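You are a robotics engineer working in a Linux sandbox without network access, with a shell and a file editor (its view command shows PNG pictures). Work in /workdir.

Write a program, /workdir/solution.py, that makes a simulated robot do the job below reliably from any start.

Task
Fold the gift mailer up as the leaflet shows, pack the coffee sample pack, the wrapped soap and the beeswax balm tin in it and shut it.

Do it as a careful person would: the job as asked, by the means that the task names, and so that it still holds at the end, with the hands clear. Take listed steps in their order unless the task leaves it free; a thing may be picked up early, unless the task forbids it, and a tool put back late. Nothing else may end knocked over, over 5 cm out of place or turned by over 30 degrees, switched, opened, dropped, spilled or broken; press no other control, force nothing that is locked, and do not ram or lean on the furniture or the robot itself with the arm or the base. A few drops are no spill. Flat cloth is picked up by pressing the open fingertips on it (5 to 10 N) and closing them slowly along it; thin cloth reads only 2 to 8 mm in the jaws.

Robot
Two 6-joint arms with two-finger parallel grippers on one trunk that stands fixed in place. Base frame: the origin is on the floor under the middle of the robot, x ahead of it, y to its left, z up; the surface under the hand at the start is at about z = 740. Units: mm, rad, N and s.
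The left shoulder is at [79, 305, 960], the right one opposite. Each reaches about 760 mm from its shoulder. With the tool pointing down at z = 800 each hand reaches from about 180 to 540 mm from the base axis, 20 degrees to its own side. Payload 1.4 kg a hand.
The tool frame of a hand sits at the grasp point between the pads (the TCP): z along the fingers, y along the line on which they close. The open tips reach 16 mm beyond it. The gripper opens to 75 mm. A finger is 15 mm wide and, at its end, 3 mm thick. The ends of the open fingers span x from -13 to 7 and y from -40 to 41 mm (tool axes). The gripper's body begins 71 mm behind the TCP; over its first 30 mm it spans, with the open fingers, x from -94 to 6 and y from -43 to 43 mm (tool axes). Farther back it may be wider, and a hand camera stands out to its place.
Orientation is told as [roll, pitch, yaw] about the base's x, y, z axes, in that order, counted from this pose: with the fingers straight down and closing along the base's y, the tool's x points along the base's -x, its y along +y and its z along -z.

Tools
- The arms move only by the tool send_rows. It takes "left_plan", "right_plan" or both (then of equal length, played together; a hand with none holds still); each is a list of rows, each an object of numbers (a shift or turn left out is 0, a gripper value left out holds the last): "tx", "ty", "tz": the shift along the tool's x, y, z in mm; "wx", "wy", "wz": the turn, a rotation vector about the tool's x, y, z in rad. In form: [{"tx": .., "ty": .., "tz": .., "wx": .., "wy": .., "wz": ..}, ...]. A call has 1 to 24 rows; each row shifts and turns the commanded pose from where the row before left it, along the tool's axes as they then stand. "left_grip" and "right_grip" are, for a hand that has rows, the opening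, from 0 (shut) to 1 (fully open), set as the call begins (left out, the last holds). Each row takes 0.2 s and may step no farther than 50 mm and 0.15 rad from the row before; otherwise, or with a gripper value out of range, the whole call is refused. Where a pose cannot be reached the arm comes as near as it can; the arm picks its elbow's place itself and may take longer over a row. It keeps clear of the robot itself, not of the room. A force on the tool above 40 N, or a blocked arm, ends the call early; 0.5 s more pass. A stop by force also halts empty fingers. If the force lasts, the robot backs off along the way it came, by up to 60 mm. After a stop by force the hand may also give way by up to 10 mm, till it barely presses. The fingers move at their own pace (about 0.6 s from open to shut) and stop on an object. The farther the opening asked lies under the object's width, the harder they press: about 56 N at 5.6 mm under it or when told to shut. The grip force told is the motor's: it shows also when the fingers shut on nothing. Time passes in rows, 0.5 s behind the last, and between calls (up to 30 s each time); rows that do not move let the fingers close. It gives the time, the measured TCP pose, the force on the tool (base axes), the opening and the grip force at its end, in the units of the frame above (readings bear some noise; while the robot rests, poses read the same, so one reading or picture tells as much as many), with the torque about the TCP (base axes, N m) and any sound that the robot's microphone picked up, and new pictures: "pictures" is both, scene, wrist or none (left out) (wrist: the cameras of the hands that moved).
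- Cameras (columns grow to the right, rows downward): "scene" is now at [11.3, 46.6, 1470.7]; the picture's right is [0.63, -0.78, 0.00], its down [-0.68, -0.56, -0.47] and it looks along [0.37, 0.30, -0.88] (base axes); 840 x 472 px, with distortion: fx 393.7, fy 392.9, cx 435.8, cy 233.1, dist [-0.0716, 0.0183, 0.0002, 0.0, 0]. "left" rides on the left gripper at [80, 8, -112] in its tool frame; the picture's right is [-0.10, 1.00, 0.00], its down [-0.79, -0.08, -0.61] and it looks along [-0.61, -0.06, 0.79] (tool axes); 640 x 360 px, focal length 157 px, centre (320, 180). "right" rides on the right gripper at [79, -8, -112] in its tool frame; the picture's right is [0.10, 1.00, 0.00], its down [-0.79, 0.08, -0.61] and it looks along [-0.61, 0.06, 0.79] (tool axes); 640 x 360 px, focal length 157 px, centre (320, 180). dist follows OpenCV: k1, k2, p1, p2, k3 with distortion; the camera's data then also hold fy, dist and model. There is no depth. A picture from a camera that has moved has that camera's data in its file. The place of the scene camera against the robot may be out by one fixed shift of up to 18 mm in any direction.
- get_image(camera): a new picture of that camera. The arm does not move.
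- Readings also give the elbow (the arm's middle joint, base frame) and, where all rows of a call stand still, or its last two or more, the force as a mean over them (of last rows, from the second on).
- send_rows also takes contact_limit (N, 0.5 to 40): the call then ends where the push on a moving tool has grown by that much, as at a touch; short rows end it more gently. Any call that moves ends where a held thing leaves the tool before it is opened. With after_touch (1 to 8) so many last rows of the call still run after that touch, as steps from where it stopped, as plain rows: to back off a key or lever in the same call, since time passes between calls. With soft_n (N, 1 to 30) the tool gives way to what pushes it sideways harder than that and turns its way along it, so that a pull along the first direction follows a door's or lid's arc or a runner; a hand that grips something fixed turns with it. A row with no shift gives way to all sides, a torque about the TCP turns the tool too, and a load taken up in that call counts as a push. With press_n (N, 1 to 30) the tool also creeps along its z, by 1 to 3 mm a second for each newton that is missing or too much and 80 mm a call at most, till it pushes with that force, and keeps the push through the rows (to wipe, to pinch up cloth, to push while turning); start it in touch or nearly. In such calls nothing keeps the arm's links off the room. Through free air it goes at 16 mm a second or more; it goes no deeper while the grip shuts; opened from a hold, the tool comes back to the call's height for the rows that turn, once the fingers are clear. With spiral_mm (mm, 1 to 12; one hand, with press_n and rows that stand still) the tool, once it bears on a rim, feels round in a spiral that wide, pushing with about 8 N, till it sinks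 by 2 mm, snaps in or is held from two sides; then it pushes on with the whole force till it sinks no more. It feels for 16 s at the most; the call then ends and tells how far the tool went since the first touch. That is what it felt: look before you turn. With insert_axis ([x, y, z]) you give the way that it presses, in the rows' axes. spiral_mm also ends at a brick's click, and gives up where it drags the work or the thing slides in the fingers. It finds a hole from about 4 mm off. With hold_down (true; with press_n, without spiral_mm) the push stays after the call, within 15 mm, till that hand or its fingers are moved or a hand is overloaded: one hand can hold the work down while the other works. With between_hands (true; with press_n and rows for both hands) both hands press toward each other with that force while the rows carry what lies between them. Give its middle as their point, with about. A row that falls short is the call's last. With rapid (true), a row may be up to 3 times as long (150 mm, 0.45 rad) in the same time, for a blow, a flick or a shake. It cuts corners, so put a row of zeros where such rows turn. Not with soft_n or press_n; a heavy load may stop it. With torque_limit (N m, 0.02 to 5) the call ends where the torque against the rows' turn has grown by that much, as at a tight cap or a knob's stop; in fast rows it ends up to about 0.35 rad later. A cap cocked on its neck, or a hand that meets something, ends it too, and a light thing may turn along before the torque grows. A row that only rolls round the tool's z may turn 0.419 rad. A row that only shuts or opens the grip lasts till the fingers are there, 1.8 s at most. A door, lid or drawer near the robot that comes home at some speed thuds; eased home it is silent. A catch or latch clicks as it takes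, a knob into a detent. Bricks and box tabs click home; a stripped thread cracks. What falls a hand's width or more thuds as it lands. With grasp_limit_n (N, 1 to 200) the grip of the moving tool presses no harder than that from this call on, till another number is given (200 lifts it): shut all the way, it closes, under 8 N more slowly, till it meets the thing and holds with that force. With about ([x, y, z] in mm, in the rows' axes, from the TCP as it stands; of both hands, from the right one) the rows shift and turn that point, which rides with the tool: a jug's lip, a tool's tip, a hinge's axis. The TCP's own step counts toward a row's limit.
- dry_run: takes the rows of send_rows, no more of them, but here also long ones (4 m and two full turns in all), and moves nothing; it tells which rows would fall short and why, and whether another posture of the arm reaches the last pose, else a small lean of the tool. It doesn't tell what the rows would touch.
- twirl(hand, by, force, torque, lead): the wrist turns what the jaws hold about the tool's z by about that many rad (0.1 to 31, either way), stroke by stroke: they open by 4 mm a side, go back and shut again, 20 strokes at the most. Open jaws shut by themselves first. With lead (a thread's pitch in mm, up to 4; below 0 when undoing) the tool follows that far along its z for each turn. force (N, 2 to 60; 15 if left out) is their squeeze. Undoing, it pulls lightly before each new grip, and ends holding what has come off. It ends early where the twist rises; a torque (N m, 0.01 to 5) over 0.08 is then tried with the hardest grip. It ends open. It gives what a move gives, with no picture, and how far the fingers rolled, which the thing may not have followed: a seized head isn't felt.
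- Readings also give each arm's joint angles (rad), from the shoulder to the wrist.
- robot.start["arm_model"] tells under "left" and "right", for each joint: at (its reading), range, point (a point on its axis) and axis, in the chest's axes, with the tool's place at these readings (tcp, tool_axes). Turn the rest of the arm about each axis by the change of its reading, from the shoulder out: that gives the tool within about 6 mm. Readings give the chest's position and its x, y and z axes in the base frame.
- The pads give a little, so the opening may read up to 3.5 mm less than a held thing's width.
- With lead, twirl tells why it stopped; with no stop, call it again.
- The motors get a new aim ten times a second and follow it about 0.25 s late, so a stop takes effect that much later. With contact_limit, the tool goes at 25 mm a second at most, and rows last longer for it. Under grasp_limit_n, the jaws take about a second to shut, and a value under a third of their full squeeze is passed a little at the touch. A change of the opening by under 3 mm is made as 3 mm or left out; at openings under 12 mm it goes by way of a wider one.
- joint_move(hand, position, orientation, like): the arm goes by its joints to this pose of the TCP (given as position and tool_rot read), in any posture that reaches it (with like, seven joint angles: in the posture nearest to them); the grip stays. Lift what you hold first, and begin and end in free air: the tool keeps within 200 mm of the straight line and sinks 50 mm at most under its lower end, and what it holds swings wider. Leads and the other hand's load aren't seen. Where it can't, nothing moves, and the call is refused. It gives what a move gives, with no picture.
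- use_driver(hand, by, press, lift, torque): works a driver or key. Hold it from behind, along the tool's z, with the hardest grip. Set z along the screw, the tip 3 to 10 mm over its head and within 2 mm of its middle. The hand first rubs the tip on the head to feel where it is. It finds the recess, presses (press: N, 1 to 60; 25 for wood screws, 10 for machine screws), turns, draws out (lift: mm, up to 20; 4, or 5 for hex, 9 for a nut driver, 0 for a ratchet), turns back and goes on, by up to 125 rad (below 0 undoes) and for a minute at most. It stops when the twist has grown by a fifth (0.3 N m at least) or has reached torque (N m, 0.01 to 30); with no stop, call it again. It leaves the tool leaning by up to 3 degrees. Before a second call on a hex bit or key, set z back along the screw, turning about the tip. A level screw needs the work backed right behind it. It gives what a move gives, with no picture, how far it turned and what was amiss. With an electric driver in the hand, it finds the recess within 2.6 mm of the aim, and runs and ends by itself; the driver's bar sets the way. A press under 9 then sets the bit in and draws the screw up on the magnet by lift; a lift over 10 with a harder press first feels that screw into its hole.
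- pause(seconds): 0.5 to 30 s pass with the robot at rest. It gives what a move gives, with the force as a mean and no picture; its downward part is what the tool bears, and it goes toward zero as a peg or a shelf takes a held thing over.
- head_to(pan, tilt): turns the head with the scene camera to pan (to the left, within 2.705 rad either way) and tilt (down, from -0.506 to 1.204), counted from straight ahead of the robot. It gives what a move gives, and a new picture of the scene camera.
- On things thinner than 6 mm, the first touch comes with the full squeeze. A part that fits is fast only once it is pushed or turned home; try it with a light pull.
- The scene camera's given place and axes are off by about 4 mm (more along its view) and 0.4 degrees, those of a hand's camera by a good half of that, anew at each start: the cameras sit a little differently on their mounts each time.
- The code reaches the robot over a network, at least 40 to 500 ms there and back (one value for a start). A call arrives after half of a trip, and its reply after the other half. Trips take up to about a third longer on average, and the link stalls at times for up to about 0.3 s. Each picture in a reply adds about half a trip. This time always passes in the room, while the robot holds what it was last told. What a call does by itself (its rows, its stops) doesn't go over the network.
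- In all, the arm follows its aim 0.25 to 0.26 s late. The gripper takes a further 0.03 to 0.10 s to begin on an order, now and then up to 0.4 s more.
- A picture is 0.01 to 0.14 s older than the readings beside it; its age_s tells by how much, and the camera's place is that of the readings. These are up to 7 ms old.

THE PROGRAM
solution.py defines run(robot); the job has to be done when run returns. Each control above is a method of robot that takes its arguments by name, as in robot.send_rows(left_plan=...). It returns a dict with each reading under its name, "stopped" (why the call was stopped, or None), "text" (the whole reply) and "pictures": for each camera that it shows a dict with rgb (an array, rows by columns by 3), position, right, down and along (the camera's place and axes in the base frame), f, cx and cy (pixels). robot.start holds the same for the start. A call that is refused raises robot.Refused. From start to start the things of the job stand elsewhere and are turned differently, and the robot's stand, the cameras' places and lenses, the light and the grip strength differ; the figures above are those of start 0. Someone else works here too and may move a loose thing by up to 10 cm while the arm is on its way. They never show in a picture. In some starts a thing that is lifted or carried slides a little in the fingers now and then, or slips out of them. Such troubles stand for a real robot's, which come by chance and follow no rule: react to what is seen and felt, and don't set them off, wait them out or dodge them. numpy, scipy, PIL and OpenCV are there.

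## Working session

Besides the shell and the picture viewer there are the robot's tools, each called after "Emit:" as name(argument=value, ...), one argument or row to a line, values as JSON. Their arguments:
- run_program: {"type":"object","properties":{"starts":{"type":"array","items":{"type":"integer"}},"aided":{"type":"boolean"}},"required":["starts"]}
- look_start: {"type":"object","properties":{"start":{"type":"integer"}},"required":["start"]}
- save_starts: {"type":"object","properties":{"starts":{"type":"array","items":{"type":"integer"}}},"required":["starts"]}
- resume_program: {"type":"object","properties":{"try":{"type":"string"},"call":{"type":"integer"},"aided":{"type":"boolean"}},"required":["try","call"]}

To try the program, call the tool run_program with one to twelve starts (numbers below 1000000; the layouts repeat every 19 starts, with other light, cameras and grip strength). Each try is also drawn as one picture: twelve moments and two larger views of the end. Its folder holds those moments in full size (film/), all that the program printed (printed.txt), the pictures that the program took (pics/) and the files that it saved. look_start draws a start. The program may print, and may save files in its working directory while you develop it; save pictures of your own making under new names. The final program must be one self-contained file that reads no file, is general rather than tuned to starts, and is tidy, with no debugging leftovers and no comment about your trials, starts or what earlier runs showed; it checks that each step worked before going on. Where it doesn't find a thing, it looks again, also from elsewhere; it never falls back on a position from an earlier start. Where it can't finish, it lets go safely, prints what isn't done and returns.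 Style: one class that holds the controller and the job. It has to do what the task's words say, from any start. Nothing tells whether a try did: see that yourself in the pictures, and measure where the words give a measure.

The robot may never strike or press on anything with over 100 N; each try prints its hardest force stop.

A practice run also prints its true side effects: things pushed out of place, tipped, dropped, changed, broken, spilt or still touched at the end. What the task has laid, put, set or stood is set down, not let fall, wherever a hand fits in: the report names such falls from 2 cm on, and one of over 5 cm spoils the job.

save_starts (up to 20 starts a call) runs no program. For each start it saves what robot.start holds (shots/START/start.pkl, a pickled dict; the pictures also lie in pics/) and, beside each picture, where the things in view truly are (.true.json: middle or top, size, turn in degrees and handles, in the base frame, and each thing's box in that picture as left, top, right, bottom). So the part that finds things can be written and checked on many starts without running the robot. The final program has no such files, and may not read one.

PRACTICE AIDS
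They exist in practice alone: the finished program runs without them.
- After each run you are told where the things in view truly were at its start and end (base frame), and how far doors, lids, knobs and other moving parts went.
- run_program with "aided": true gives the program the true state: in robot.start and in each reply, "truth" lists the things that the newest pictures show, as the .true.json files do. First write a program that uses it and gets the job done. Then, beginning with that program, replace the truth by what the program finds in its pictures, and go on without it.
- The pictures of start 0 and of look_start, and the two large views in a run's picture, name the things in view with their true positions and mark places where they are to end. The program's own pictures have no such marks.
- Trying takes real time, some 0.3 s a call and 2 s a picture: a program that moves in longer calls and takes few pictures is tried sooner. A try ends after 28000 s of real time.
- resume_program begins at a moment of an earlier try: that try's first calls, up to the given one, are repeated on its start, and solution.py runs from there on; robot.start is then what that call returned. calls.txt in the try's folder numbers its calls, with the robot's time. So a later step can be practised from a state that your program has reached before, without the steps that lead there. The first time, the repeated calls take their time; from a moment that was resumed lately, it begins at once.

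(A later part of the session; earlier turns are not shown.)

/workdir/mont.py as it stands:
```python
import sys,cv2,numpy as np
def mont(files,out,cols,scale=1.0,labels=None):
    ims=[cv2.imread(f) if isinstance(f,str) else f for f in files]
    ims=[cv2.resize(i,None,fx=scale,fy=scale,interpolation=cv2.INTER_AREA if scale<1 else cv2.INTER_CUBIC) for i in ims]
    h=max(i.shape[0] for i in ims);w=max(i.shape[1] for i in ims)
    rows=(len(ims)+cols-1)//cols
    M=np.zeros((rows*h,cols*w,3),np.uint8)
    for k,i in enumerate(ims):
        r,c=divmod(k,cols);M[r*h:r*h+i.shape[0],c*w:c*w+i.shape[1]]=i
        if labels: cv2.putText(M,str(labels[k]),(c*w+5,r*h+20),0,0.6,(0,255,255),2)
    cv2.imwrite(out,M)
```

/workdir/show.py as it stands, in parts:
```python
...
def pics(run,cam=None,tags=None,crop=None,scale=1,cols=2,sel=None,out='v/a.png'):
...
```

```bash
cd /workdir && cat x/common.py && cat x/close.py && cat mk.py
```

```text
def homes(j):
    b=j.box.copy();j.box=vec(0,0,0)
    j.play({'left':[j.solve('left',(300,420,240),attitude(200,-20,-8))],'right':[j.solve('right',(300,-330,240),attitude(180,-20,0))]});j.box=b
def rad(a): return np.radians(a)
def edge_grip(j,hand,P,att,lim=18,N=15,w=68):
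    """P: point 7 inside the crease; att(a): attitude with +y pad inner"""
    j.move(hand,(P+[0,0,50],att(-3)),(P+[0,0,3],att(-3)),pad=j.sg*w/2,grip=w,step=25,grasp_limit_n=200,say=False)
    M=P-att(-3)[:,1]*j.sg*w/2
    j.move(hand,(M,att(-3),(0,0,-N)),step=8,say=False)
    j.move(hand,(M,att(-3),(0,0,-N)),grip=0,grasp_limit_n=lim,say=False);j.wait(.6)
    w=j.reading[hand+'_opening'];print('edge grip',w,j.reading[hand+'_grip_force']);return w
def rock(j,hand,P,att,top=48,N=18,sg=1,hold=4,**kw):
    j.sg=sg;w=edge_grip(j,hand,P,att,**kw);P=j.tip(hand,sg*w/2);P[2]=CARD
    j.move(hand,*[(P,att(a),(0,0,-N)) for a in np.linspace(-3,top,16)[1:]],pad=sg*w/2,say=False);j.pic();print(' rocked',j.tstr(),j.reading[hand+'_opening'])
    if hold: j.wait(hold)
    j.move(hand,(P+[0,0,1],att(top)),pad=sg*w/2,grip=72,grasp_limit_n=200,say=False)
    j.move(hand,(P+[0,0,30],att(top)),(P+[0,0,70],att(0)),pad=sg*w/2,say=False);j.pic();print(' rest',j.tstr());j.cheat()

def arm_bearing(hand,w): return np.degrees(np.arctan2(w[1]-(300 if hand=='left' else -300),w[0]-60))
def reaching(j,hand,p):
    w=j.to_world(p);b=arm_bearing(hand,w);r=np.hypot(w[0]-60,w[1]-(300 if hand=='left' else -300))
    l=np.clip((r-420)/5,5,45);b-=j.box[2]
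    return attitude(b+(180 if l<30 else 90 if hand=='left' else -90),-l*np.cos(rad(b)),-l*np.sin(rad(b)))
def park(j,hand,z=200):
    b=j.box.copy();j.box=vec(0,0,0)
    q=j.solve('left',(300,420,240),attitude(200,-20,-8)) if hand=='left' else j.solve('right',(300,-330,240),attitude(180,-20,0))
    j.box=b;j.play({hand:[q]})
def spin(j,goal,N=6):
    C=vec(0,45,0)
    for it in range(5):
        j.cheat();b0=j.box.copy();g=np.array(goal,float);c0=j.to_world(C)[:2];j.box=g;c1=j.to_world(C)[:2];j.box=b0
        d=(g[2]-b0[2]+180)%360-180
        if abs(d)<6 and np.linalg.norm(c1-c0)<15: return
        n=np.ceil(abs(d)/65+1e-6);d/=n;c1=c0+(c1-c0)/n
        G=np.array([(x,y,CARD) for x in range(-190,191,10) for y in range(-90,235,10)],float)
        m=np.zeros((600,600),np.uint8)
        for P in PANELS.values(): cv2.fillPoly(m,[np.int32(np.array(P[3])+300)],1)
        m=cv2.erode(m,np.ones((25,25),np.uint8));G=G[m[G[:,1].astype(int)+300,G[:,0].astype(int)+300]>0]
        u=yawed(90-b0[2]-d/2)[:,0];v=np.cross(UP,u)
        P={h:G[np.argmin(np.linalg.norm(G-C-s*u*125,axis=1))] for h,s in(('left',1),('right',-1))}
        def at(f):
            y=b0[2]+f*d;return np.r_[c0+f*(c1-c0)-(yawed(y)@C)[:2],y]
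        R={h:reaching(j,h,P[h]) for h in HANDS}
        j.play({h:[j.solve(h,P[h]+[0,0,z],R[h]) for z in(70,4)] for h in HANDS},grips={h:0 for h in HANDS})
        j.play({h:[j.solve(h,P[h],R[h],(0,0,-N))] for h in HANDS},step=8)
        path={h:[] for h in HANDS}
        for f in np.linspace(0,1,10):
            for h in HANDS:
                j.box=at(f+.01);w=j.to_world(P[h]);j.box=at(f);v=j.to_box(w)-P[h];v*=.6*N/np.linalg.norm(v)
                path[h].append(j.solve(h,P[h],yawed(-f*d)@R[h] if 0 else reaching(j,h,P[h]),(v[0],v[1],-N)))
        j.play(path,step=15);print('spin',P,[j.tip(h)-P[h] for h in HANDS],'want',j.box,end=' ')
        j.play({h:[j.solve(h,P[h]+[0,0,z],reaching(j,h,P[h])) for z in(4,70)] for h in HANDS},step=20);homes(j);j.pic();print(j.tstr())
def hold(j,hand,P,R,N=22,back=0,side=0):
    P=vec(*P,CARD);j.held=(hand,P,R)
    j.move(hand,(P+[0,-70,170],R),(P+[0,0,90]-R[:,2]*back,R),(P+[0,0,18],R),grip=0,say=False)
    j.move(hand,(P+[0,0,2],R),(P,R,(0,0,-4)),(P,R,(side,0,-N)),step=8)
def unhold(j,back=0):
    hand,P,R=j.held
    j.move(hand,(P,R,(0,0,-4)),(P+[0,0,4],R),(P+[0,0,6]-R[:,2]*back,R),(P+[0,0,90]-R[:,2]*back,R),(P+[0,-70,170],R),step=25,say=False)
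def arc(pivot,out,cam):
    pivot=vec(*pivot,1.35);out=vec(*out,0)
    def way(a,r,lean,F=0,dz=0):
        c,s=np.cos(rad(a)),np.sin(rad(a))
        return pivot+r*(c*out+s*UP)+dz*UP,attitude(cam,*(lean*out[:2])),F*(c*UP-s*out)
    return way
def carry(j,goal,hand='left',cam=180):
    j.cheat();a=j.angles['front wall'] if j.angles['front wall']>60 else 86
    P=arc((-35 if cam==180 else 35,-49),(0,-1),0)(a,24,0)[0];R=attitude(cam,0,a-90)
    j.move(hand,(P+[0,0,190],R),(P+[0,0,50],R),(P,R),grip=40,say=False)
    j.move(hand,(P,R),grip=0,grasp_limit_n=25,say=False);j.wait(.8);print('pinch',j.reading[hand+'_opening'])
    b0=j.box.copy();path=[]
    for f in np.linspace(0,1,8):
        j.box=b0+f*(np.array(goal)-b0);path.append(j.solve(hand,P+[0,0,3*(f<1)],R))
    j.play({hand:path},step=25)
    j.move(hand,(P,R),grip=40,grasp_limit_n=200,say=False);j.move(hand,(P+[0,0,60],R),(P+[0,-30,190],R),say=False)
def hands(s): return ('right','left') if s>0 else ('left','right')
def A(s,lx,ly): return attitude(270,s*lx,-ly)
def rock_side(j,s,hand,top=40):
    j.cheat()
    # tool y is along -x of the box when the camera looks to the front
    sg=-1 if (A(s,0,0)[:,1]@vec(s,0,0))>0 else 1
    rock(j,hand,vec(s*141.5,-31,CARD),lambda a:rotation(vec(0,1,0),-s*rad(a))@A(s,0,8),top=top,sg=sg,w=68,hold=3)
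def ear_way(j,s,e):
    def way(th,g,lx,ly,F=0,dz=0,r=34):
        y=e*50.5;c,n=np.cos(rad(th)),np.sin(rad(th))
        return vec(s*(85+r*c+g*n),y-e*(r*n-g*c),11+dz),A(s,lx,ly),F*vec(-s*n,-e*c,0)
    return way
def ears(j,s):
    h,o=hands(s);j.cheat()
    hold(j,o,(-s*30,-3),A(-s,12,27),N=16)
    w=ear_way(j,s,-1)
    def go(*ways):
        j.move(h,*ways,step=12,say=False);j.pic(h);print(j.tip(h)-ways[-1][0],j.force(h).round(),j.tstr())
    j.move(h,w(0,30,48,7,dz=90),w(0,30,48,7),grip=0,step=30,say=False)
    j.move(h,w(0,19,48,9),w(30,9,48,12,.7),w(60,5,45,15,1),step=12,say=False)
    go(w(90,4,42,15,1.1),w(115,6,42,15,1.2),w(137,8,42,15,1.3));j.wait(5)
    j.move(h,w(115,6,42,15,1),w(85,6,42,15),w(60,12,45,15),w(40,12,45,15,r=60),step=25,say=False)
    w=ear_way(j,s,1)
    j.move(h,w(0,-10,48,8,dz=5,r=75),w(0,26,48,5,r=70),w(0,26,48,5),step=30,say=False)
    j.move(h,w(0,13,48,5),w(30,8,48,12,.7),w(60,7,45,22,1),step=12,say=False)
    go(w(90,4,42,30,1.1,r=33),w(115,4,40,34,1.3,r=32),w(140,5,40,36,1.5,r=32));j.wait(5)
    j.move(h,w(115,4,40,32,1,r=32),w(85,6,42,30,r=32),w(60,14,45,25),w(40,14,45,20,r=60),w(40,14,45,20,dz=80,r=80),step=25,say=False)
    unhold(j);homes(j);j.pic();print(j.tstr())
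def chain(s,al,be,ga,r,out=0):
    e=lambda a:vec(s*np.cos(rad(a)),0,np.sin(rad(a)));p=al+be+ga
    return vec(s*88.2,0,1.35)+53.2*e(al)+6.7*e(al+be)+r*e(p)+out*e(p-90)
def chain_way(s,al,be,ga,r,k=.0022):
    M=lambda a:k*min(a,14+.4*(a-14))*1000
    P=chain(s,al,be,ga,r,2);a=(P-chain(s,0,0,0,-59.9))*(s,0,1);b=(P-chain(s,al,be,ga,0))*(s,0,1)
    f=np.linalg.solve([[-a[2],a[0]],[-b[2],b[0]]],[M(al),M(ga)]) if be+ga>20 else (0,.3)
    return P,vec(s*f[0],0,f[1])
def lift_flap(j,s,N=9.5):
    h,o=hands(s);j.cheat()
    hold(j,o,(-s*30,-3),A(-s,12,27),N=16,side=s*3.5)
    sg=1 if A(s,0,0)[:,1]@vec(s,0,0)>0 else -1     # +pad is outward
    y=vec(0,-15,0);X=lambda x,z:vec(s*x,0,z)+y;F=lambda x,z:vec(s*x,0,z)
    R=A(s,15,4);pad=20*sg
    def way(a,t,n,r=110): c,z=np.cos(rad(a)),np.sin(rad(a));return X(88.2+r*c,r*z),A(s,15,4+a/6),F(-t*c-n*z,-t*z+n*c)
    j.move(h,(X(210,90),R),(X(210,4),R),grip=40,pad=pad,step=30,say=False)
    j.move(h,(X(210,1),R,F(0,-3)),(X(200,1),R,F(-5,-3)),(X(200,1),R,F(-N,-2.5)),pad=pad,step=8);x0=j.tip(h,pad)[0]
    for ways in ([(X(200,2),R,F(-N,-.5)),way(4,N,.3),way(9,N,.5),way(16,N-1,.5,109),way(26,N-2,.3,107)],):
        j.move(h,*ways,pad=pad,step=8,say=False);j.pic(h);print(j.tip(h,pad)-ways[-1][0],j.force(h).round(),j.tstr()[:16],j.tstr().split('rbe')[-1] if s>0 else j.tstr())
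    j.wait(2);p=j.tip(h,pad)
    j.move(h,(X(s*p[0]+10,p[2]),A(s,15,12)),(X(215,p[2]),A(s,15,15)),(X(255,130),A(s,25,15)),pad=pad,step=25,say=False);j.pic(h);print(j.tstr())
    unhold(j);homes(j);j.pic()
def roll(j,s):
    h,o=hands(s);sg=1 if A(s,0,0)[:,1]@vec(s,0,0)>0 else -1
    y=vec(0,-22,0);X=lambda x,z:vec(s*x,0,z)+y;F=lambda x,z:vec(s*x,0,z)
    def W(al,fi,r,lx,ly,n,t=0): p=rad(al+fi);return chain(s,al,fi*.7,fi*.3,r,2)+(0,-18,0),A(s,lx,ly),F(-n*np.sin(p)+t*np.cos(p),n*np.cos(p)+t*np.sin(p))
    def go(*w,**k): j.move(h,*w,say=False,**k);j.pic(h);print(j.tip(h,k.get('pad',0))-w[-1][0],j.force(h).round(),j.reading[h+'_opening'],j.tstr().split('lfe')[0],j.tstr().split('lbe')[-1])
    j.move(h,(X(235,130),A(s,30,15)),(X(230,40),A(s,35,15)),(X(215,10),A(s,45,15)),pad=-3*sg,grip=0,step=30,say=False)
    go((X(182,10),A(s,45,15)),W(20,26,36,45,15,.7),W(50,28,38,42,18,1),W(75,30,38,35,28,1.2),W(90,35,36,32,34,1.8),pad=-3*sg,step=15)
    go(W(90,55,35,28,38,2.7),pad=-28*sg,grip=50,step=10)
    go(W(90,75,35,26,40,3.5),W(90,92,35,22,40,3.7,.5),pad=-28*sg,step=10)
    roll2(j,s)
def roll2(j,s):
    h,o=hands(s);sg=1 if A(s,0,0)[:,1]@vec(s,0,0)>0 else -1;F=lambda x,z:vec(s*x,0,z)
    def go(*w,**k): j.move(h,*w,say=False,**k);j.pic(h);print(j.tip(h,k.get('pad',0))-w[-1][0],j.force(h).round(),j.reading[h+'_opening'],j.tstr().split('lfe')[0],j.tstr().split('lbe')[-1])
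    for op,x,z,l,n in((46,94,34,10,4.5),(39,92,25,3,4.5),(28,91,15,0,4.5)):
        go((vec(s*x,(15-z)*.6,z),A(s,l,40),F(-1,-n)),pad=op/2*sg,grip=op,step=8)
    j.move(h,(vec(s*85,0,10),A(s,0,40),F(0,-5)),grip=0,grasp_limit_n=20,step=8);j.wait(1);j.wallx=j.tip(h)[0];j.pic(h);print(j.tstr(),j.reading[h+'_opening'],j.reading[h+'_grip_force'])
    j.move(h,(vec(s*85,0,14),A(s,0,40)),grip=24,grasp_limit_n=200,say=False);j.pic(h);print(j.tstr())
def lid_way(s,a,b=None,x=60,back=0):
    d,lean=(110,55) if s>0 else (92,64)
    T=lambda a:rotation(vec(1,0,0),rad(a-90));R=T(b or a)@attitude(0,-s*lean,0)
    return vec(0,49,1.35)+T(a)@vec(-s*x,0,d)-R[:,2]*back,R
def hold_lid(j,s,top=93,N=6):
    h,o=hands(s);a=j.angles['back wall']
    j.move(o,lid_way(s,a,93,back=100),lid_way(s,a,90),grip=66,step=30,say=False)
    j.move(o,lid_way(s,top-5,top),step=15,say=False)
    j.move(o,lid_way(s,top),grip=0,grasp_limit_n=200,say=False);j.wait(.5)
    j.move(o,lid_way(s,top)+(vec(0,0,-N),),step=8);j.pic(o);print(j.tstr())
def free_lid(j,s):
    h,o=hands(s)
    j.move(o,lid_way(s,92),grip=60,say=False);j.move(o,lid_way(s,92,back=100),say=False)
def seat(j,s):
    h,o=hands(s);F=lambda n:vec(0,.25*n,-n);R=A(s,0,35)
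    for dx,n in ((-2.5,14),(-5,18),(0,18)):
        P=vec(j.wallx+s*dx,-20,56)
        j.move(h,(P+(0,-5,20),R),say=False);j.move(h,(P+(0,0,8),R),grip=0,say=False)
        j.move(h,(P,R,F(2)),(P,R,F(n)),step=8,say=False);t=j.reading['text'];j.wait(.5);j.pic(h);print(n,j.tip(h),j.tstr())
        t+=j.reading['text'];j.move(h,(P,R,F(2)),(P+(0,-5,20),R),step=12,say=False)
        if 'click' in t: break
    j.move(h,(vec(s*120,-60,150),R),(vec(s*200,-40,200),A(s,10,30)),say=False)
def expect(j,**k):
    for n in j.angles:
        if short(n) in k: j.angles[n]=k[short(n)]
def pushing(j,h,ways,hold,pad=0,**k):
    o=[x for x in HANDS if x!=h][0];P,R,F=hold
    p={h:[j.solve(h,*w,pad=pad) for w in ways],o:[j.solve(o,P,R,F-(vec(*w[2])*(1,1,0) if len(w)>2 else 0)) for w in ways]}
    if not j.play(p,**k): j.play({x:p[x][-1:] for x in p},**k)
    j.pic(h);print(j.tip(h,pad)-ways[-1][0],j.tip(o)-P,j.reading[h+'_opening'],' '.join(t for t in j.tstr().split() if t[0] not in'rlf' or t[:2] in('l=',) or t[:3] in('rlw','llw')))
def wing(j,s,hold,top=148,z=92,r=30,op=46,lean=55):
    h,o=hands(s);R=attitude(0,s*lean,0);pad=op/2*(-1 if R[1,1]>0 else 1)
    def W(w,g,F=0,r=r): c,n=np.cos(rad(w)),np.sin(rad(w));return vec(s*(77.5+r*c+g*n),48-r*n+g*c,z),R,F*vec(-s*n,-c,0)
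    P=W(0,22)[0]
    j.move(h,(P-R[:,2]*90,R),(P,R),pad=pad,grip=op,step=30);j.steer(h,W(0,14)[0],R,pad=pad)
    pushing(j,h,[W(0,7,.5),W(20,7,1.6),W(45,6,1.9)],hold,pad,step=10)
    pushing(j,h,[W(70,5,2),W(95,4,2.2)],hold,pad,step=10)
    pushing(j,h,[W(120,3,2.4,r-2),W(135,2,2.5,r-3)],hold,pad,step=10)
    pushing(j,h,[W(top,2,2.6,r-4)],hold,pad,step=10);j.wait(4)
    pushing(j,h,[W(120,3,1.5),W(90,4,.2),W(75,10)],hold,pad,step=15)
    j.move(h,(W(75,10)[0]-R[:,2]*90,R),pad=pad,step=30);j.pic(h);print(j.tstr())
def tuck(j,s,hold,r=32,op=48,lean=42,x=35):
    h,o=hands(s);R=attitude(0,s*lean,0);pad=op/2*(-1 if R[1,1]>0 else 1)
    def W(t,g,F=0,r=r): c,n=np.cos(rad(t)),np.sin(rad(t));return vec(s*x,47-r*n+g*c,149+r*c+g*n),R,F*vec(0,-c,-n)
    P=W(10,25)[0]
    j.move(h,(P+[s*110,-10,10],R),(P,R),pad=pad,grip=op,step=30);j.steer(h,W(15,16)[0],R,pad=pad)
    pushing(j,h,[W(26,10,.5),W(45,8,2.8)],hold,pad,step=10)
    pushing(j,h,[W(70,6,3.3),W(95,5,3.6)],hold,pad,step=10)
    pushing(j,h,[W(120,4,3.8),W(135,3,4)],hold,pad,step=10)
    for w in (30,20,12,7):
        P=vec(s*x,48.5,121)
        pushing(j,h,[(P,R,(0,0,-1))],hold,w/2*np.sign(-pad),step=6,grips={h:w});print(j.reading[h+'_grip_force'])
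    j.wait(8);j.grip(h,60);j.move(h,(P+[0,4,0]-R[:,2]*110,R),pad=30*np.sign(-pad),step=20);j.pic(h);print(j.tstr())
"""mk.py exp.py [run ckname] -> dev solution.py"""
import sys,glob,base64,pickle
s=''.join(open(f).read() for f in sorted(glob.glob('src/[a-y]_*.py')))+open('src/dev.py').read()
st=''
if len(sys.argv)>2:
    f=glob.glob(f'runs/{sys.argv[2]}*/ck_{sys.argv[3]}.pkl')[0];b=open(f,'rb').read();st=base64.b64encode(b).decode();print(f.split('/')[1],'call',pickle.loads(b)[0])
open('solution.py','w').write(s+f'STATE={st!r}\n'+open('x/common.py').read()+open(sys.argv[1]).read())
```

```bash
cd /workdir && cat x/sides.py x/pack.py && echo ------- && sed -n '/^def main/,$p' x/g.py && echo ---- && cat x/a.py x/b.py && cat show.py && cat runs/069*/printed.txt
```

```text
def take_lid(j,s,N=6):
    h,o=hands(s);a=j.angles['back wall']
    j.move(o,lid_way(s,a,97,back=100),lid_way(s,a+3,92,back=50),grip=60,step=30)
    j.steer(o,*lid_way(s,a+5,90),step=20)
    j.move(o,lid_way(s,90),grip=0,grasp_limit_n=200,step=8);j.wait(.5);expect(j,bw=89,l=3)
    j.steer(o,*lid_way(s,92),vec(0,0,-N),step=8,within=3);j.pic(o);print(j.tstr(),j.reading[o+'_opening']);j.cheat()
def drop_lid(j,s):
    h,o=hands(s)
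    j.move(o,lid_way(s,92));j.grip(o,60);j.move(o,lid_way(s,90,96,back=100))
def ears2(j,s):
    h,o=hands(s)
    w=ear_way(j,s,-1)
    def go(*ways):
        j.move(h,*ways,step=12,say=False);j.pic(h);print(j.tip(h)-ways[-1][0],j.force(h).round(),j.tstr())
    j.move(h,w(0,30,48,7,dz=90),w(0,30,48,7),grip=0,step=30,say=False)
    j.move(h,w(0,19,48,9),w(30,9,48,12,.7),w(60,5,45,15,1),step=12,say=False)
    go(w(90,4,42,15,1.1),w(115,6,42,15,1.2),w(140,8,42,15,1.3));j.wait(5)
    j.move(h,w(115,6,42,15,1),w(85,6,42,15),w(60,12,45,15),w(40,12,45,15,r=60),step=25,say=False)
    w=ear_way(j,s,1)
    j.move(h,w(0,-10,48,8,dz=5,r=75),w(0,26,48,5,r=70),w(0,26,48,5),step=30,say=False)
    j.move(h,w(0,13,48,5),w(30,8,48,12,.7),w(60,7,45,22,1),step=12,say=False)
    go(w(90,4,42,33,1.1,r=33),w(115,4,40,40,1.3,r=32),w(140,5,40,44,1.5,r=32));j.wait(5)
    j.move(h,w(115,4,40,40,1,r=32),w(85,6,42,33,r=32),w(60,14,45,25),w(40,14,45,20,r=60),w(40,14,45,20,dz=80,r=80),step=25,say=False);j.pic(h);print(j.tstr())
def side(j,s):
    h,o=hands(s);sg=1 if A(s,0,0)[:,1]@vec(s,0,0)>0 else -1
    X=lambda x,z:vec(s*x,0,z);F=lambda x,z:vec(s*x,0,z)
    def W(al,fi,r,lx,ly,n,t=0): p=rad(al+fi);return chain(s,al,fi*.7,fi*.3,r,2)+(0,-16,0),A(s,lx,ly),F(-n*np.sin(p)+t*np.cos(p),n*np.cos(p)+t*np.sin(p))
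    def go(*w,**k): j.move(h,*w,say=False,**k);j.pic(h);print(j.tip(h,k.get('pad',0))-w[-1][0],j.force(h).round(),j.reading[h+'_opening'],j.tstr())
    j.move(h,(X(235,130),A(s,30,15)),(X(230,40),A(s,40,15)),pad=-3*sg,grip=0,step=30)
    j.steer(h,X(222,8),A(s,50,15),pad=-3*sg)
    P,R=lid_way(s,92);j.steer(o,P+[0,0,32],R,step=10,within=3)
    j.move(h,(X(186,8),A(s,50,15)),(X(186,25),A(s,48,15)),pad=-3*sg,step=15)
    j.move(o,(P,R),(P,R,(0,0,-3)),(P,R,(0,0,-6)),step=10);j.pic(h);print(j.tstr());j.cheat();expect(j,bw=89,l=3)
    go(W(20,10,36,45,15,.7),W(50,16,38,42,18,1),W(75,20,38,35,28,1.2),W(90,30,36,32,34,1.8),pad=-3*sg,step=15)
    go(W(90,55,35,28,38,2.5),pad=-28*sg,grip=50,step=10)
    go(W(90,75,35,26,40,2.8),W(90,92,35,22,40,2.8,.5),pad=-28*sg,step=10)
    for op,x,y,z,l,n in((46,94,-4,38,10,2.5),(39,92,2,28,3,2),(28,91,6,22,0,1.2)):
        j.steer(h,vec(s*x,y,z),A(s,l,38),F(-1,-n),pad=op/2*sg,grip=op,step=8,within=4,most=2,tries=2);j.pic(h);print(j.tstr())
    j.check('straddle%d'%s)
def lock(j,s):
    h,o=hands(s);R=A(s,0,38)
    def say(t): j.pic(h);print(t,j.tstr(),j.tip(h),j.reading[h+'_opening'],j.reading[h+'_grip_force'])
    P=vec(s*85.5,8,24);c=j.clicks
    for op in (9.2,8.9,8.6,9.):
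        j.steer(h,P,R,vec(0,0,-.7),step=8,within=3)
        j.grip(h,op);say('pinch')
        j.move(h,(P-(0,0,10),R,(0,3,-14)),step=8);j.wait(1.5);say('drag')
        if j.clicks>c: break
        j.move(h,(j.tip(h),R),step=12);j.grip(h,14)
    P=j.tip(h);j.move(h,(P,R),step=12);j.grip(h,24)
    j.move(h,(P-R[:,2]*110,R),(vec(s*150,-60,200),A(s,10,30)),step=25);say('out')
def shift(j,goal,s=1):
    h,o=hands(s);take_lid(j,s);b0=j.box.copy();path=[];P,R=lid_way(s,91)
    for f in np.linspace(0,1,6):
        j.box=b0+f*(np.array(goal)-b0);path.append(j.solve(o,P+[0,0,4],R))
    j.play({o:path},step=25);j.steer(o,P,R);drop_lid(j,s);homes(j);j.pic();j.cheat()
def room(j,h,P,R):
    try: q=MailerJob.solve(j,h,P,R)
    except Unfinished: return -1
    return min(j.platform_gap(h,q)-15,j.inverse(h,*j.forward(h,q)[:2])[1])
def pack(j,name,width,along,slot,lean_in,h='right',lean=36,N=20,up=2):
    t=j.T()[name];p=j.to_box(t['centre']);b=t['yaw']+along-j.box[2];P=vec(p[0],p[1],15)
    att=lambda b:attitude(b,lean*np.cos(rad(b)),lean*np.sin(rad(b)))
    R=att(max(b+np.arange(0,360,15 if along==999 else 180),key=lambda b:min(room(j,h,P+[0,0,z],att(b)) for z in(0,110))))
    j.move(h,(P+[0,0,110],R),grip=min(75,width+22));j.pic(h,'pick');j.steer(h,P+[0,0,25],R,step=20);j.steer(h,P,R,step=10)
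    j.move(h,(P-[0,0,8],R),(P-[0,0,8],R,(0,0,-4)),step=6);z=j.tip(h)[2];print('touch',j.tip(h)-P,z);P[2]=z+up;j.move(h,(P+[0,0,3],R));j.steer(h,P,R,within=1)
    w=j.grip(h,0,N);j.wait(.6);print(name,j.reading[h+'_opening'],j.reading[h+'_grip_force']);w=j.reading[h+'_opening']
    R2=A(1,lean_in,lean);Q=vec(*slot,7+up+(up>2)*3+width/2*np.sin(rad(abs(lean_in))))
    j.move(h,(P+[0,0,20],R),step=10);j.pic(h,'up');j.move(h,(P+[0,0,75],R),step=20);R3=A(1,lean_in,46);j.move(h,(Q+[0,-60,75],R3),step=25);j.pic(h,'over');j.steer(h,Q+[0,-6,62],R3,step=15);j.move(h,(Q+[0,-2,25],A(1,lean_in,40)),step=15)
    j.steer(h,Q+[0,0,2],R2,step=10,most=1.5);j.grip(h,w+7);j.pic(h,'set')
    j.move(h,(Q+[0,-6,25],R2),(Q+[0,-25,65],R3),(Q+[0,-80,120],R3),step=15);homes(j);j.pic();j.cheat()
    print(j.tstr(),*[(n[:5],j.to_box(t['centre']).round(),t['yaw']-round(j.box[2]),t['tilt']) for n,t in j.T().items() if n.split()[-1] in('pack','soap','tin')])
-------
def main(j):
    j.cheat();take_lid(j,1);hold=(*lid_way(1,92),vec(0,0,-6));j.check('held')
    wing(j,1,hold,lean=68);expect(j,rlw=88);j.check('wing');tuck(j,1,hold,lean=56);j.check('tuck')
----
def front(j):
    j.cheat();hold(j,'left',(0,35),attitude(180,-5,28));w=arc((0,-49),(0,-1),180)
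    x=vec(-25,0,0);w=arc((-25,-49),(0,-1),180)
    j.move('right',w(3,75,45,dz=70),w(3,75,45),w(6,47,45),grip=0,step=25)
    for ways in([w(20,44,45,1),w(40,43,45,2),w(60,43,45,2.5)],[w(80,43,35,3),w(100,43,25,4)],[w(120,43,20,4.5),w(135,43,20,5)],[w(140,43,20,7)]):
        j.move('right',*ways,step=15);j.pic()
    print(j.tstr());j.wait(8)
    j.move('right',w(125,43,20,3),w(100,43,20,1),w(65,43,25),w(65,110,25),step=25);park(j,'right');unhold(j);park(j,'left');j.pic();print(j.tstr())
def back(j):
    j.cheat();rock(j,'left',vec(-20,189.8,CARD),lambda a:attitude(180,0,-a),sg=-1,w=62);j.check('tuck')
    hold(j,'right',(-112,-12),attitude(-90-j.box[2],-42,-12));w=arc((-40,49),(0,1),180)
    j.move('left',w(1,218,45,dz=70),w(1,218,45),w(1.5,189,45),grip=0,step=25)
    for ways in([w(10,185,45),w(30,178,45,.5),w(50,172,45,.7)],[w(60,120,50,1.2),w(62,80,50,2),w(62,42,50,3)],[w(80,42,40,3.5),w(100,42,35,4.5)],[w(120,42,25,5),w(135,42,20,6)],[w(140,42,20,8)]):
        j.move('left',*ways,step=20);j.pic()
    print(j.tstr());j.wait(8)
    j.move('left',w(125,42,25,3),w(100,42,35,1),w(60,42,45),w(45,120,45),step=25);unhold(j);homes(j);j.pic();print(j.tstr())
def main(j):
    j.offset=OFF17
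    homes(j);j.pic()
    spin(j,(380,180,12));j.check('A')
    j.cheat();rock(j,'left',vec(-30,-42,CARD),lambda a:attitude(180,0,a));j.check('rock')
    front(j);j.check('front');back(j);j.check('back')
def walls(j):
    j.cheat()
    hold(j,'left',(-15,10),attitude(180,-5,35),N=16)
    w=arc((30,-49),(0,-1),180)
    j.move('right',w(3,75,45,dz=70),w(3,75,45),w(6,47,45),grip=0,step=25,say=False)
    j.move('right',w(20,44,45,1),w(40,43,45,2),w(60,43,45,2.5),w(80,43,45,3),w(100,43,48,4),w(120,43,52,4.5),w(135,43,56,5),step=15,say=False)
    P,R,_=w(139,42,58);j.move('right',(P,R,(0,3,-6)),(P,R,(0,4,-11)),step=10);j.pic()
    unhold(j)
    w=arc((-30,49),(0,1),180)
    j.move('left',w(1,218,40,dz=45),w(1,218,45),w(1.5,189,45),grip=0,step=25,say=False)
    j.move('left',w(10,185,45),w(30,178,45,.5),w(50,172,45,.7),w(70,166,45,1),step=25);j.pic();print(j.tstr());j.wait(2)
    j.move('left',w(50,172,45,.5),w(30,178,50),w(3,170,60),step=25,say=False);j.pic();print(j.tstr())
    for ways in([w(4,100,60)],[w(7,42,60,.5)],[w(25,42,60,1.5),w(45,42,60,2.5)],[w(60,42,55,3),w(80,42,45,3.5),w(100,42,40,4.5)],[w(120,42,35,5),w(135,42,35,6),w(140,42,35,8)]):
        j.move('left',*ways,step=20,say=False);j.pic();print(j.tip('left')-ways[-1][0],j.force('left').round(),j.tstr())
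    print(j.tip('right')-P);j.wait(8)
    j.move('left',w(125,42,35,3),w(100,42,40,1),w(70,42,45),w(55,60,45),w(45,120,45),step=25,say=False)
    w=arc((30,-49),(0,-1),180)
    j.move('right',w(135,42,56,4),w(110,43,50,1.5),w(65,43,45),w(65,110,45),step=25,say=False);homes(j);j.pic();print(j.tstr(),j.T()['front wall']['now'] if 'front wall' in j.T() else '')
def main(j):
    walls(j);j.check('walls')
import sys,pickle,cv2,numpy as np,glob
from mont import mont
def last(): return sorted(glob.glob('runs/*'))[-1]
def pics(run,cam=None,tags=None,crop=None,scale=1,cols=2,sel=None,out='v/a.png'):
    run=run if '/' in run else glob.glob(f'runs/{run}*')[0]
    L=pickle.load(open(run+'/log.pkl','rb'));ims=[];lab=[]
    for t,d in L:
        for c,p in d['pictures'].items():
            if cam and c not in cam: continue
            if tags and not t.startswith(tuple(tags)): continue
            im=p['rgb'][...,::-1]
            if c!='scene': im=im[::-1,::-1]
            if crop: im=im[crop[1]:crop[3],crop[0]:crop[2]]
            ims.append(np.ascontiguousarray(im));lab.append(t+' '+c[0])
    if sel: ims=[ims[i] for i in sel];lab=[lab[i] for i in sel]
    mont(ims,out,cols,scale,lab)
 steer [-60.   38.3 110.8] err [ 0.8 -0.2  1.2]
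 steer [-60.   45.2 111.3] err [0.9 0.3 3.7]
box 399,110,-78 fw=89 bw=91 tf=25 low=90 lwt=82 liw=98 rwt=84 riw=95 2.2
checkpoint held 365 box 399,110,-78 fw=89 bw=91 tf=25 low=90 lwt=82 liw=98 rwt=84 riw=95
 steer [107.5  62.   92. ] err [ 0.8 -0.1  1. ]
[ 2.9  6.8 -4. ] [-0.9 -0.7 -4.3] 45.4 box 397,110,-80 bw=91 l=2 tf=25 rlw=16
[13.6 16.9 -2.9] [-0.2 -2.6 -4.5] 45.0 box 396,110,-80 bw=91 l=2 tf=25 rlw=30
[ 5.8 21.   7. ] [-0.6 -4.5 -4.4] 45.4 box 394,111,-80 bw=91 l=2 tf=25 rlw=16
[ 5.  18.4  6. ] [-0.6 -4.9 -4.8] 45.4 box 395,110,-80 bw=91 l=2 tf=25 rlw=15
[-0.1 11.4  3.3] [ 0.2 -7.5 -4.6] 45.4 box 389,107,-81 bw=91 l=2 tf=25 llw=2 rlw=15
box 391,107,-80 fw=90 bw=91 tf=25 llw=2 low=90 lwt=82 liw=98 rlw=12 row=90 rwt=84
checkpoint wing 382 box 391,107,-80 fw=90 bw=91 tf=25 llw=2 low=90 lwt=82 liw=98 rlw=12 row=90 rwt=84
 steer [ 35.   54.2 184.1] err [-0.6 -1.4 -3.5]
[ 2.4 -1.7 -6.2] [-0.3 -4.2 -4.3] 48.2 box 391,107,-80 bw=90 tf=34 rlw=12
[ 1.8 15.4 10.5] [ 0.2 -5.9 -4.9] 48.2 box 391,107,-80 bw=90 l=2 tf=39 rlw=12
[ 6.1 25.5  4.3] [ 0.7 -8.3 -5. ] 48.2 box 390,107,-80 bw=91 l=2 tf=28 rlw=12
[ 7.9 27.1  6.7] [ 0.4 -8.4 -4.9] 29.9 box 389,107,-81 bw=91 l=2 tf=27 llw=2 rlw=12
0.1
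[ 8.2 18.6  4.7] [ 0.4 -7.7 -4.9] 19.4 box 389,107,-81 bw=91 l=2 tf=27 llw=2 rlw=12
0.0
[ 8.  11.6  2.5] [ 0.4 -7.4 -4.6] 11.5 box 390,107,-80 bw=91 l=2 tf=27 llw=2 rlw=12
0.1
[7.2 8.8 0.7] [ 0.5 -7.  -4.6] 6.8 box 390,107,-80 bw=91 l=2 tf=27 rlw=12
0.0
box 388,103,-80 fw=90 bw=91 tf=27 llw=2 low=90 lwt=82 liw=98 rlw=12 row=90 rwt=84
checkpoint tuck 404 box 388,103,-80 fw=90 bw=91 tf=27 llw=2 low=90 lwt=82 liw=98 rlw=12 row=90 rwt=84
```

```bash
cd /workdir && ls runs/069*/ && python -c "
import pickle
L=pickle.load(open([__import__('glob').glob('runs/069*/log.pkl')][0][0],'rb'))
print([(i,t,list(d['pictures'])) for i,(t,d) in enumerate(L)])"; cat dry.py; cat dv.py | head -60
```

```text
calls.txt
ck_held.pkl
ck_tuck.pkl
ck_wing.pkl
film
film.png
log.pkl
pics
printed.txt
solution.py
[(0, '', ['left']), (1, '', ['right']), (2, '', ['right']), (3, '', ['right']), (4, '', ['right']), (5, '', ['right']), (6, '', ['right']), (7, '', ['right']), (8, '', ['right']), (9, '', ['right']), (10, '', ['right']), (11, '', ['right']), (12, '', ['right']), (13, '', ['right']), (14, '', ['right'])]
"""dry.py [start] : run solution.py's main offline (ideal arms, box stays where the script thinks); reports reach/guard trouble"""
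import sys,pickle,numpy as np
G={'__name__':'sol'};exec(open('solution.py').read(),G);globals().update(G)
from scipy.spatial.transform import Rotation
import dv
FREE={};HP={}
def hit(s,h,q):
    q=q+s.offset[h];op=round(s.reading[h+'_opening'])
    if op not in HP: HP[op]=dv.handpts(op)
    P,l=HP[op];t,R,_,_=s.forward(h,q);m=SPHERES[:,0]<5
    W=s.to_box(np.r_[t+P[l>0]@R.T,s.spheres(h,q)[m]]);r=np.r_[np.zeros((l>0).sum()),SPHERES[m,4]];lab=np.r_[l[l>0],[4]*m.sum()];best=(99,'')
    if np.linalg.norm(W[0])>420: return best
    for n,(Rr,t) in panel_frames(s.angles).items():
        tall=n.endswith(('lid','wing','flap'))
        side=n.endswith(('outer wall','top','inner wall'))
        if n=='base' or side and s.angles[n.split()[0]+' outer wall']<80 or n in IGN: continue
        k=(lab>=(2 if n.endswith('ear') else 1));Q=(W[k]-t)@Rr;near=np.abs(Q[:,2])-r[k]<15
        if not near.any(): continue
        d=np.hypot(dv.polydist(Q[near,:2],PANELS[n][3]),Q[near,2]-1.35)-r[k][near]-1.35;i=d.argmin()
        if d[i]<best[0]: best=(round(d[i]),n+':'+'tip finger body cam arm'.split()[lab[k][near][i]])
    return best
class Fake(Dev):
    quiet=True
    def cheat(s): pass
    def tstr(s): return ''
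    def T(s): return {n:dict(centre=c,yaw=-81,tilt=0) for n,c in (('coffee sample pack',(437,-128,756)),('wrapped soap',(351,-141,756)),('beeswax balm tin',(279,-152,756)))}
    def pic(s,*a,**k): pass
    def check(s,n): print('--',n)
    def wait(s,t): s.clicks+=1
    def grip(s,h,w,limit=200): s.reading[h+'_opening']=w or 42*(limit<20);return w
    def steer(s,h,p,R,f=(0,0,0),pad=0.,within=0,most=0,tries=0,**k): s.move(h,(p,R,f),pad=pad,**k);return np.zeros(3)
    def tip(s,h,pad=0.):
        t,R,_,_=s.forward(h,FREE.get(s.aim[h].tobytes(),s.aim[h])+s.offset[h]);return s.to_box(t+R@vec(0,pad,TIP))
    def joints(s,h): return s.aim[h] if 'aim' in s.__dict__ else MailerJob.joints(s,h)
    def solve(s,hand,p,R,force=(0,0,0),pad=0.):
        try:
            q=MailerJob.solve(s,hand,p,R,force,pad);FREE[q.tobytes()]=MailerJob.solve(s,hand,p,R,(0,0,0),pad);return q
        except Unfinished:
            R2=yawed(s.box[2])@R;q,m=s.inverse(hand,s.to_world(p)-R2@vec(0,pad,TIP),R2);print('REACH',hand,np.array(p,float),round(m),np.degrees(q).round());return q
    def play(s,paths,step=40,grips=None,**o):
        g=p=999;c=(99,'');fr=lambda q:FREE.get(q.tobytes(),q)
        for h,w in (grips or {}).items(): s.reading[h+'_opening']=w
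        for i in range(max(map(len,paths.values()))):
            goal={h:(paths[h][min(i,len(paths[h])-1)] if h in paths else s.aim[h]) for h in HANDS}
            for f in np.linspace(0,1,6):
                q={h:s.aim[h]+f*(goal[h]-s.aim[h]) for h in HANDS};g=min(g,s.arm_gap(q['left'],q['right']));p=min(p,*[s.platform_gap(h,q[h]) for h in paths])
            for h in paths:
                a,b=fr(s.aim[h]),fr(goal[h]);c=min(c,*[hit(s,h,a+f*(b-a))+(i,round(f,1)) for f in np.linspace(0,1,2+int(np.abs(b-a).max()/.05))])
            s.aim=goal
        for h,w in (grips or {}).items(): s.reading[h+'_opening']=w or 50*(o.get('grasp_limit_n',200)<20)
        if c[0]<CLEAR: print('HIT',list(paths),[s.to_box(s.forward(h,fr(s.aim[h])+s.offset[h])[0]).round() for h in paths],c)
        if g<8 or p<15: print('GUARD',list(paths),[s.tip(h) for h in paths],'arm',round(g),'platform',round(p))
        return True
import os;IGN=os.environ.get('IGN','').split(',');CLEAR=float(os.environ.get('CLEAR',1))
class R: start=pickle.load(open('shots/17/start.pkl','rb'));n=0
j=Fake(R())
if STATE: j.__dict__.update({k:v for k,v in pickle.loads(base64.b64decode(STATE))[1].items() if k!='chain'})
if len(sys.argv)>1: j.box=np.array(eval(sys.argv[1]),float)
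import builtins;pr=builtins.print
G['print']=lambda *a,**k:None
main(j)
"""offline design helpers"""
import sys;sys.path.insert(0,'/workdir/src')
from a_head import *
from L import Chain,MODEL,balls,GUARD
from mont import mont
np.set_printoptions(precision=1,suppress=True,linewidth=200)
CH={h:Chain(MODEL[h]) for h in MODEL}
def handpts(op):
    P=[];lab=[]
    for s in (1,-1):
        for d in list(np.arange(0,60,4))+[60,66,73,80,87]:
            w=4+.9*d if d<=50 else min(94,49+(d-50)*3);t=3+.3*d if d<60 else 28
            for x in np.linspace(6,-w,int(w/6)+2):
                for y in (0,t): P.append((x,s*(op/2+y),16-d));lab.append(0 if d<14 else 1)
    for x in np.linspace(6,-94,11):
        for y in np.linspace(-43,43,9):
            for z in(-71,-86,-101): P.append((x,y,z));lab.append(2)
    for a in np.arange(0,6.28,.4):
        for z in range(-101,-200,-12): P.append((-44+35*np.cos(a),35*np.sin(a),z));lab.append(2)
    for x in(62,80,98):
        for y in(-22,0,22):
            for z in(-100,-118,-136): P.append((x,y,z));lab.append(3)
    for x in range(10,62,8): P.append((x,0,-122));lab.append(3)
    return np.array(P),np.array(lab)
def polydist(P2,poly):
    a=np.array(poly,float);b=np.roll(a,-1,0);d=b-a
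    t=np.clip(((P2[:,None]-a)*d).sum(2)/(d*d).sum(1),0,1);D=np.linalg.norm(P2[:,None]-a-t[...,None]*d,axis=2).min(1)
    y=P2[:,1:2];cr=((a[:,1]>y)!=(b[:,1]>y))&(P2[:,:1]<a[:,0]+(y-a[:,1])*d[:,0]/np.where(d[:,1]==0,1,d[:,1]))
    return np.where(cr.sum(1)%2==1,0,D)
def world(tip,R,op,off): 
    P,l=handpts(op);return np.array(tip)+(P-off)@R.T,l
def clear(tip,R,op,ang,off=(0,0,16),lim=8):
    W,l=world(tip,R,op,off);out={}
    for n,(Rr,t) in panel_frames(ang).items():
        Q=(W-t)@Rr;d=np.hypot(polydist(Q[:,:2],PANELS[n][3]),Q[:,2]-1.35)-1.35;d[l==0]+=0
        i=d.argmin()
        if d[i]<lim: out[n]=(round(d[i]),'tip finger body cam'.split()[l[i]])
    z=W[l>1,2].min()
    if z<30: out['low']=round(z)
    return out
def ikq(h,box,tip,R,off=(0,0,16)):
    Rb=yawed(box[2]);R=Rb@R;p=vec(box[0],box[1],740)+Rb@np.array(tip,float)-R@np.array(off,float)
    az=np.arctan2(p[1]-(300 if h=='left' else -300),p[0]-60)*(-1 if h=='left' else 1)
    q,e=CH[h].ik(p,R,vec(az,.6,1.4,.9,1.57,0),80);m=np.minimum(q-CH[h].rng[:,0],CH[h].rng[:,1]-q)
    return q,e,np.degrees(m.min()),m.argmin()+1
def gapq(ql,qr):
    a=balls(CH['left'],ql);b=balls(CH['right'],qr);return (np.linalg.norm(a[:,None]-b,axis=2)-GUARD[:,4]-GUARD[:,4][:,None]).min()
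def view(ang,hands,title='',sc=.8):
    ims=[]
    for ax,(u,v) in enumerate((((1,0,0),(0,1,0)),((1,0,0),(0,0,1)),((0,1,0),(0,0,1)))):
        im=np.full((340,400,3),255,np.uint8);M=np.array([u,v],float).T*[sc,-sc];o=(200,200 if ax==0 else 300)
        for n,(R,t) in panel_frames(ang).items():
            P=np.c_[PANELS[n][3],np.full(len(PANELS[n][3]),1.35)]@R.T+t;cv2.polylines(im,[(P@M+o).astype(np.int32)],True,(40,110,170),1,cv2.LINE_AA)
        for k,a in enumerate(hands):
            W,l=world(*a)
            for p in (W@M+o).astype(int): cv2.circle(im,tuple(int(x) for x in p),1,((200,0,0),(0,140,0))[k%2],-1)
        cv2.putText(im,title+' '+('xy','xz','yz')[ax],(5,14),0,.45,(0,0,0));ims.append(im)
    return np.hstack(ims)
```

```bash
cd /workdir && python -c "
from show import *
pics('069',['right'],crop=(120,40,520,360),scale=1.2,cols=3,sel=[0,1,2,3,4,5,6,7,8])"
```

```text
(no output)
```

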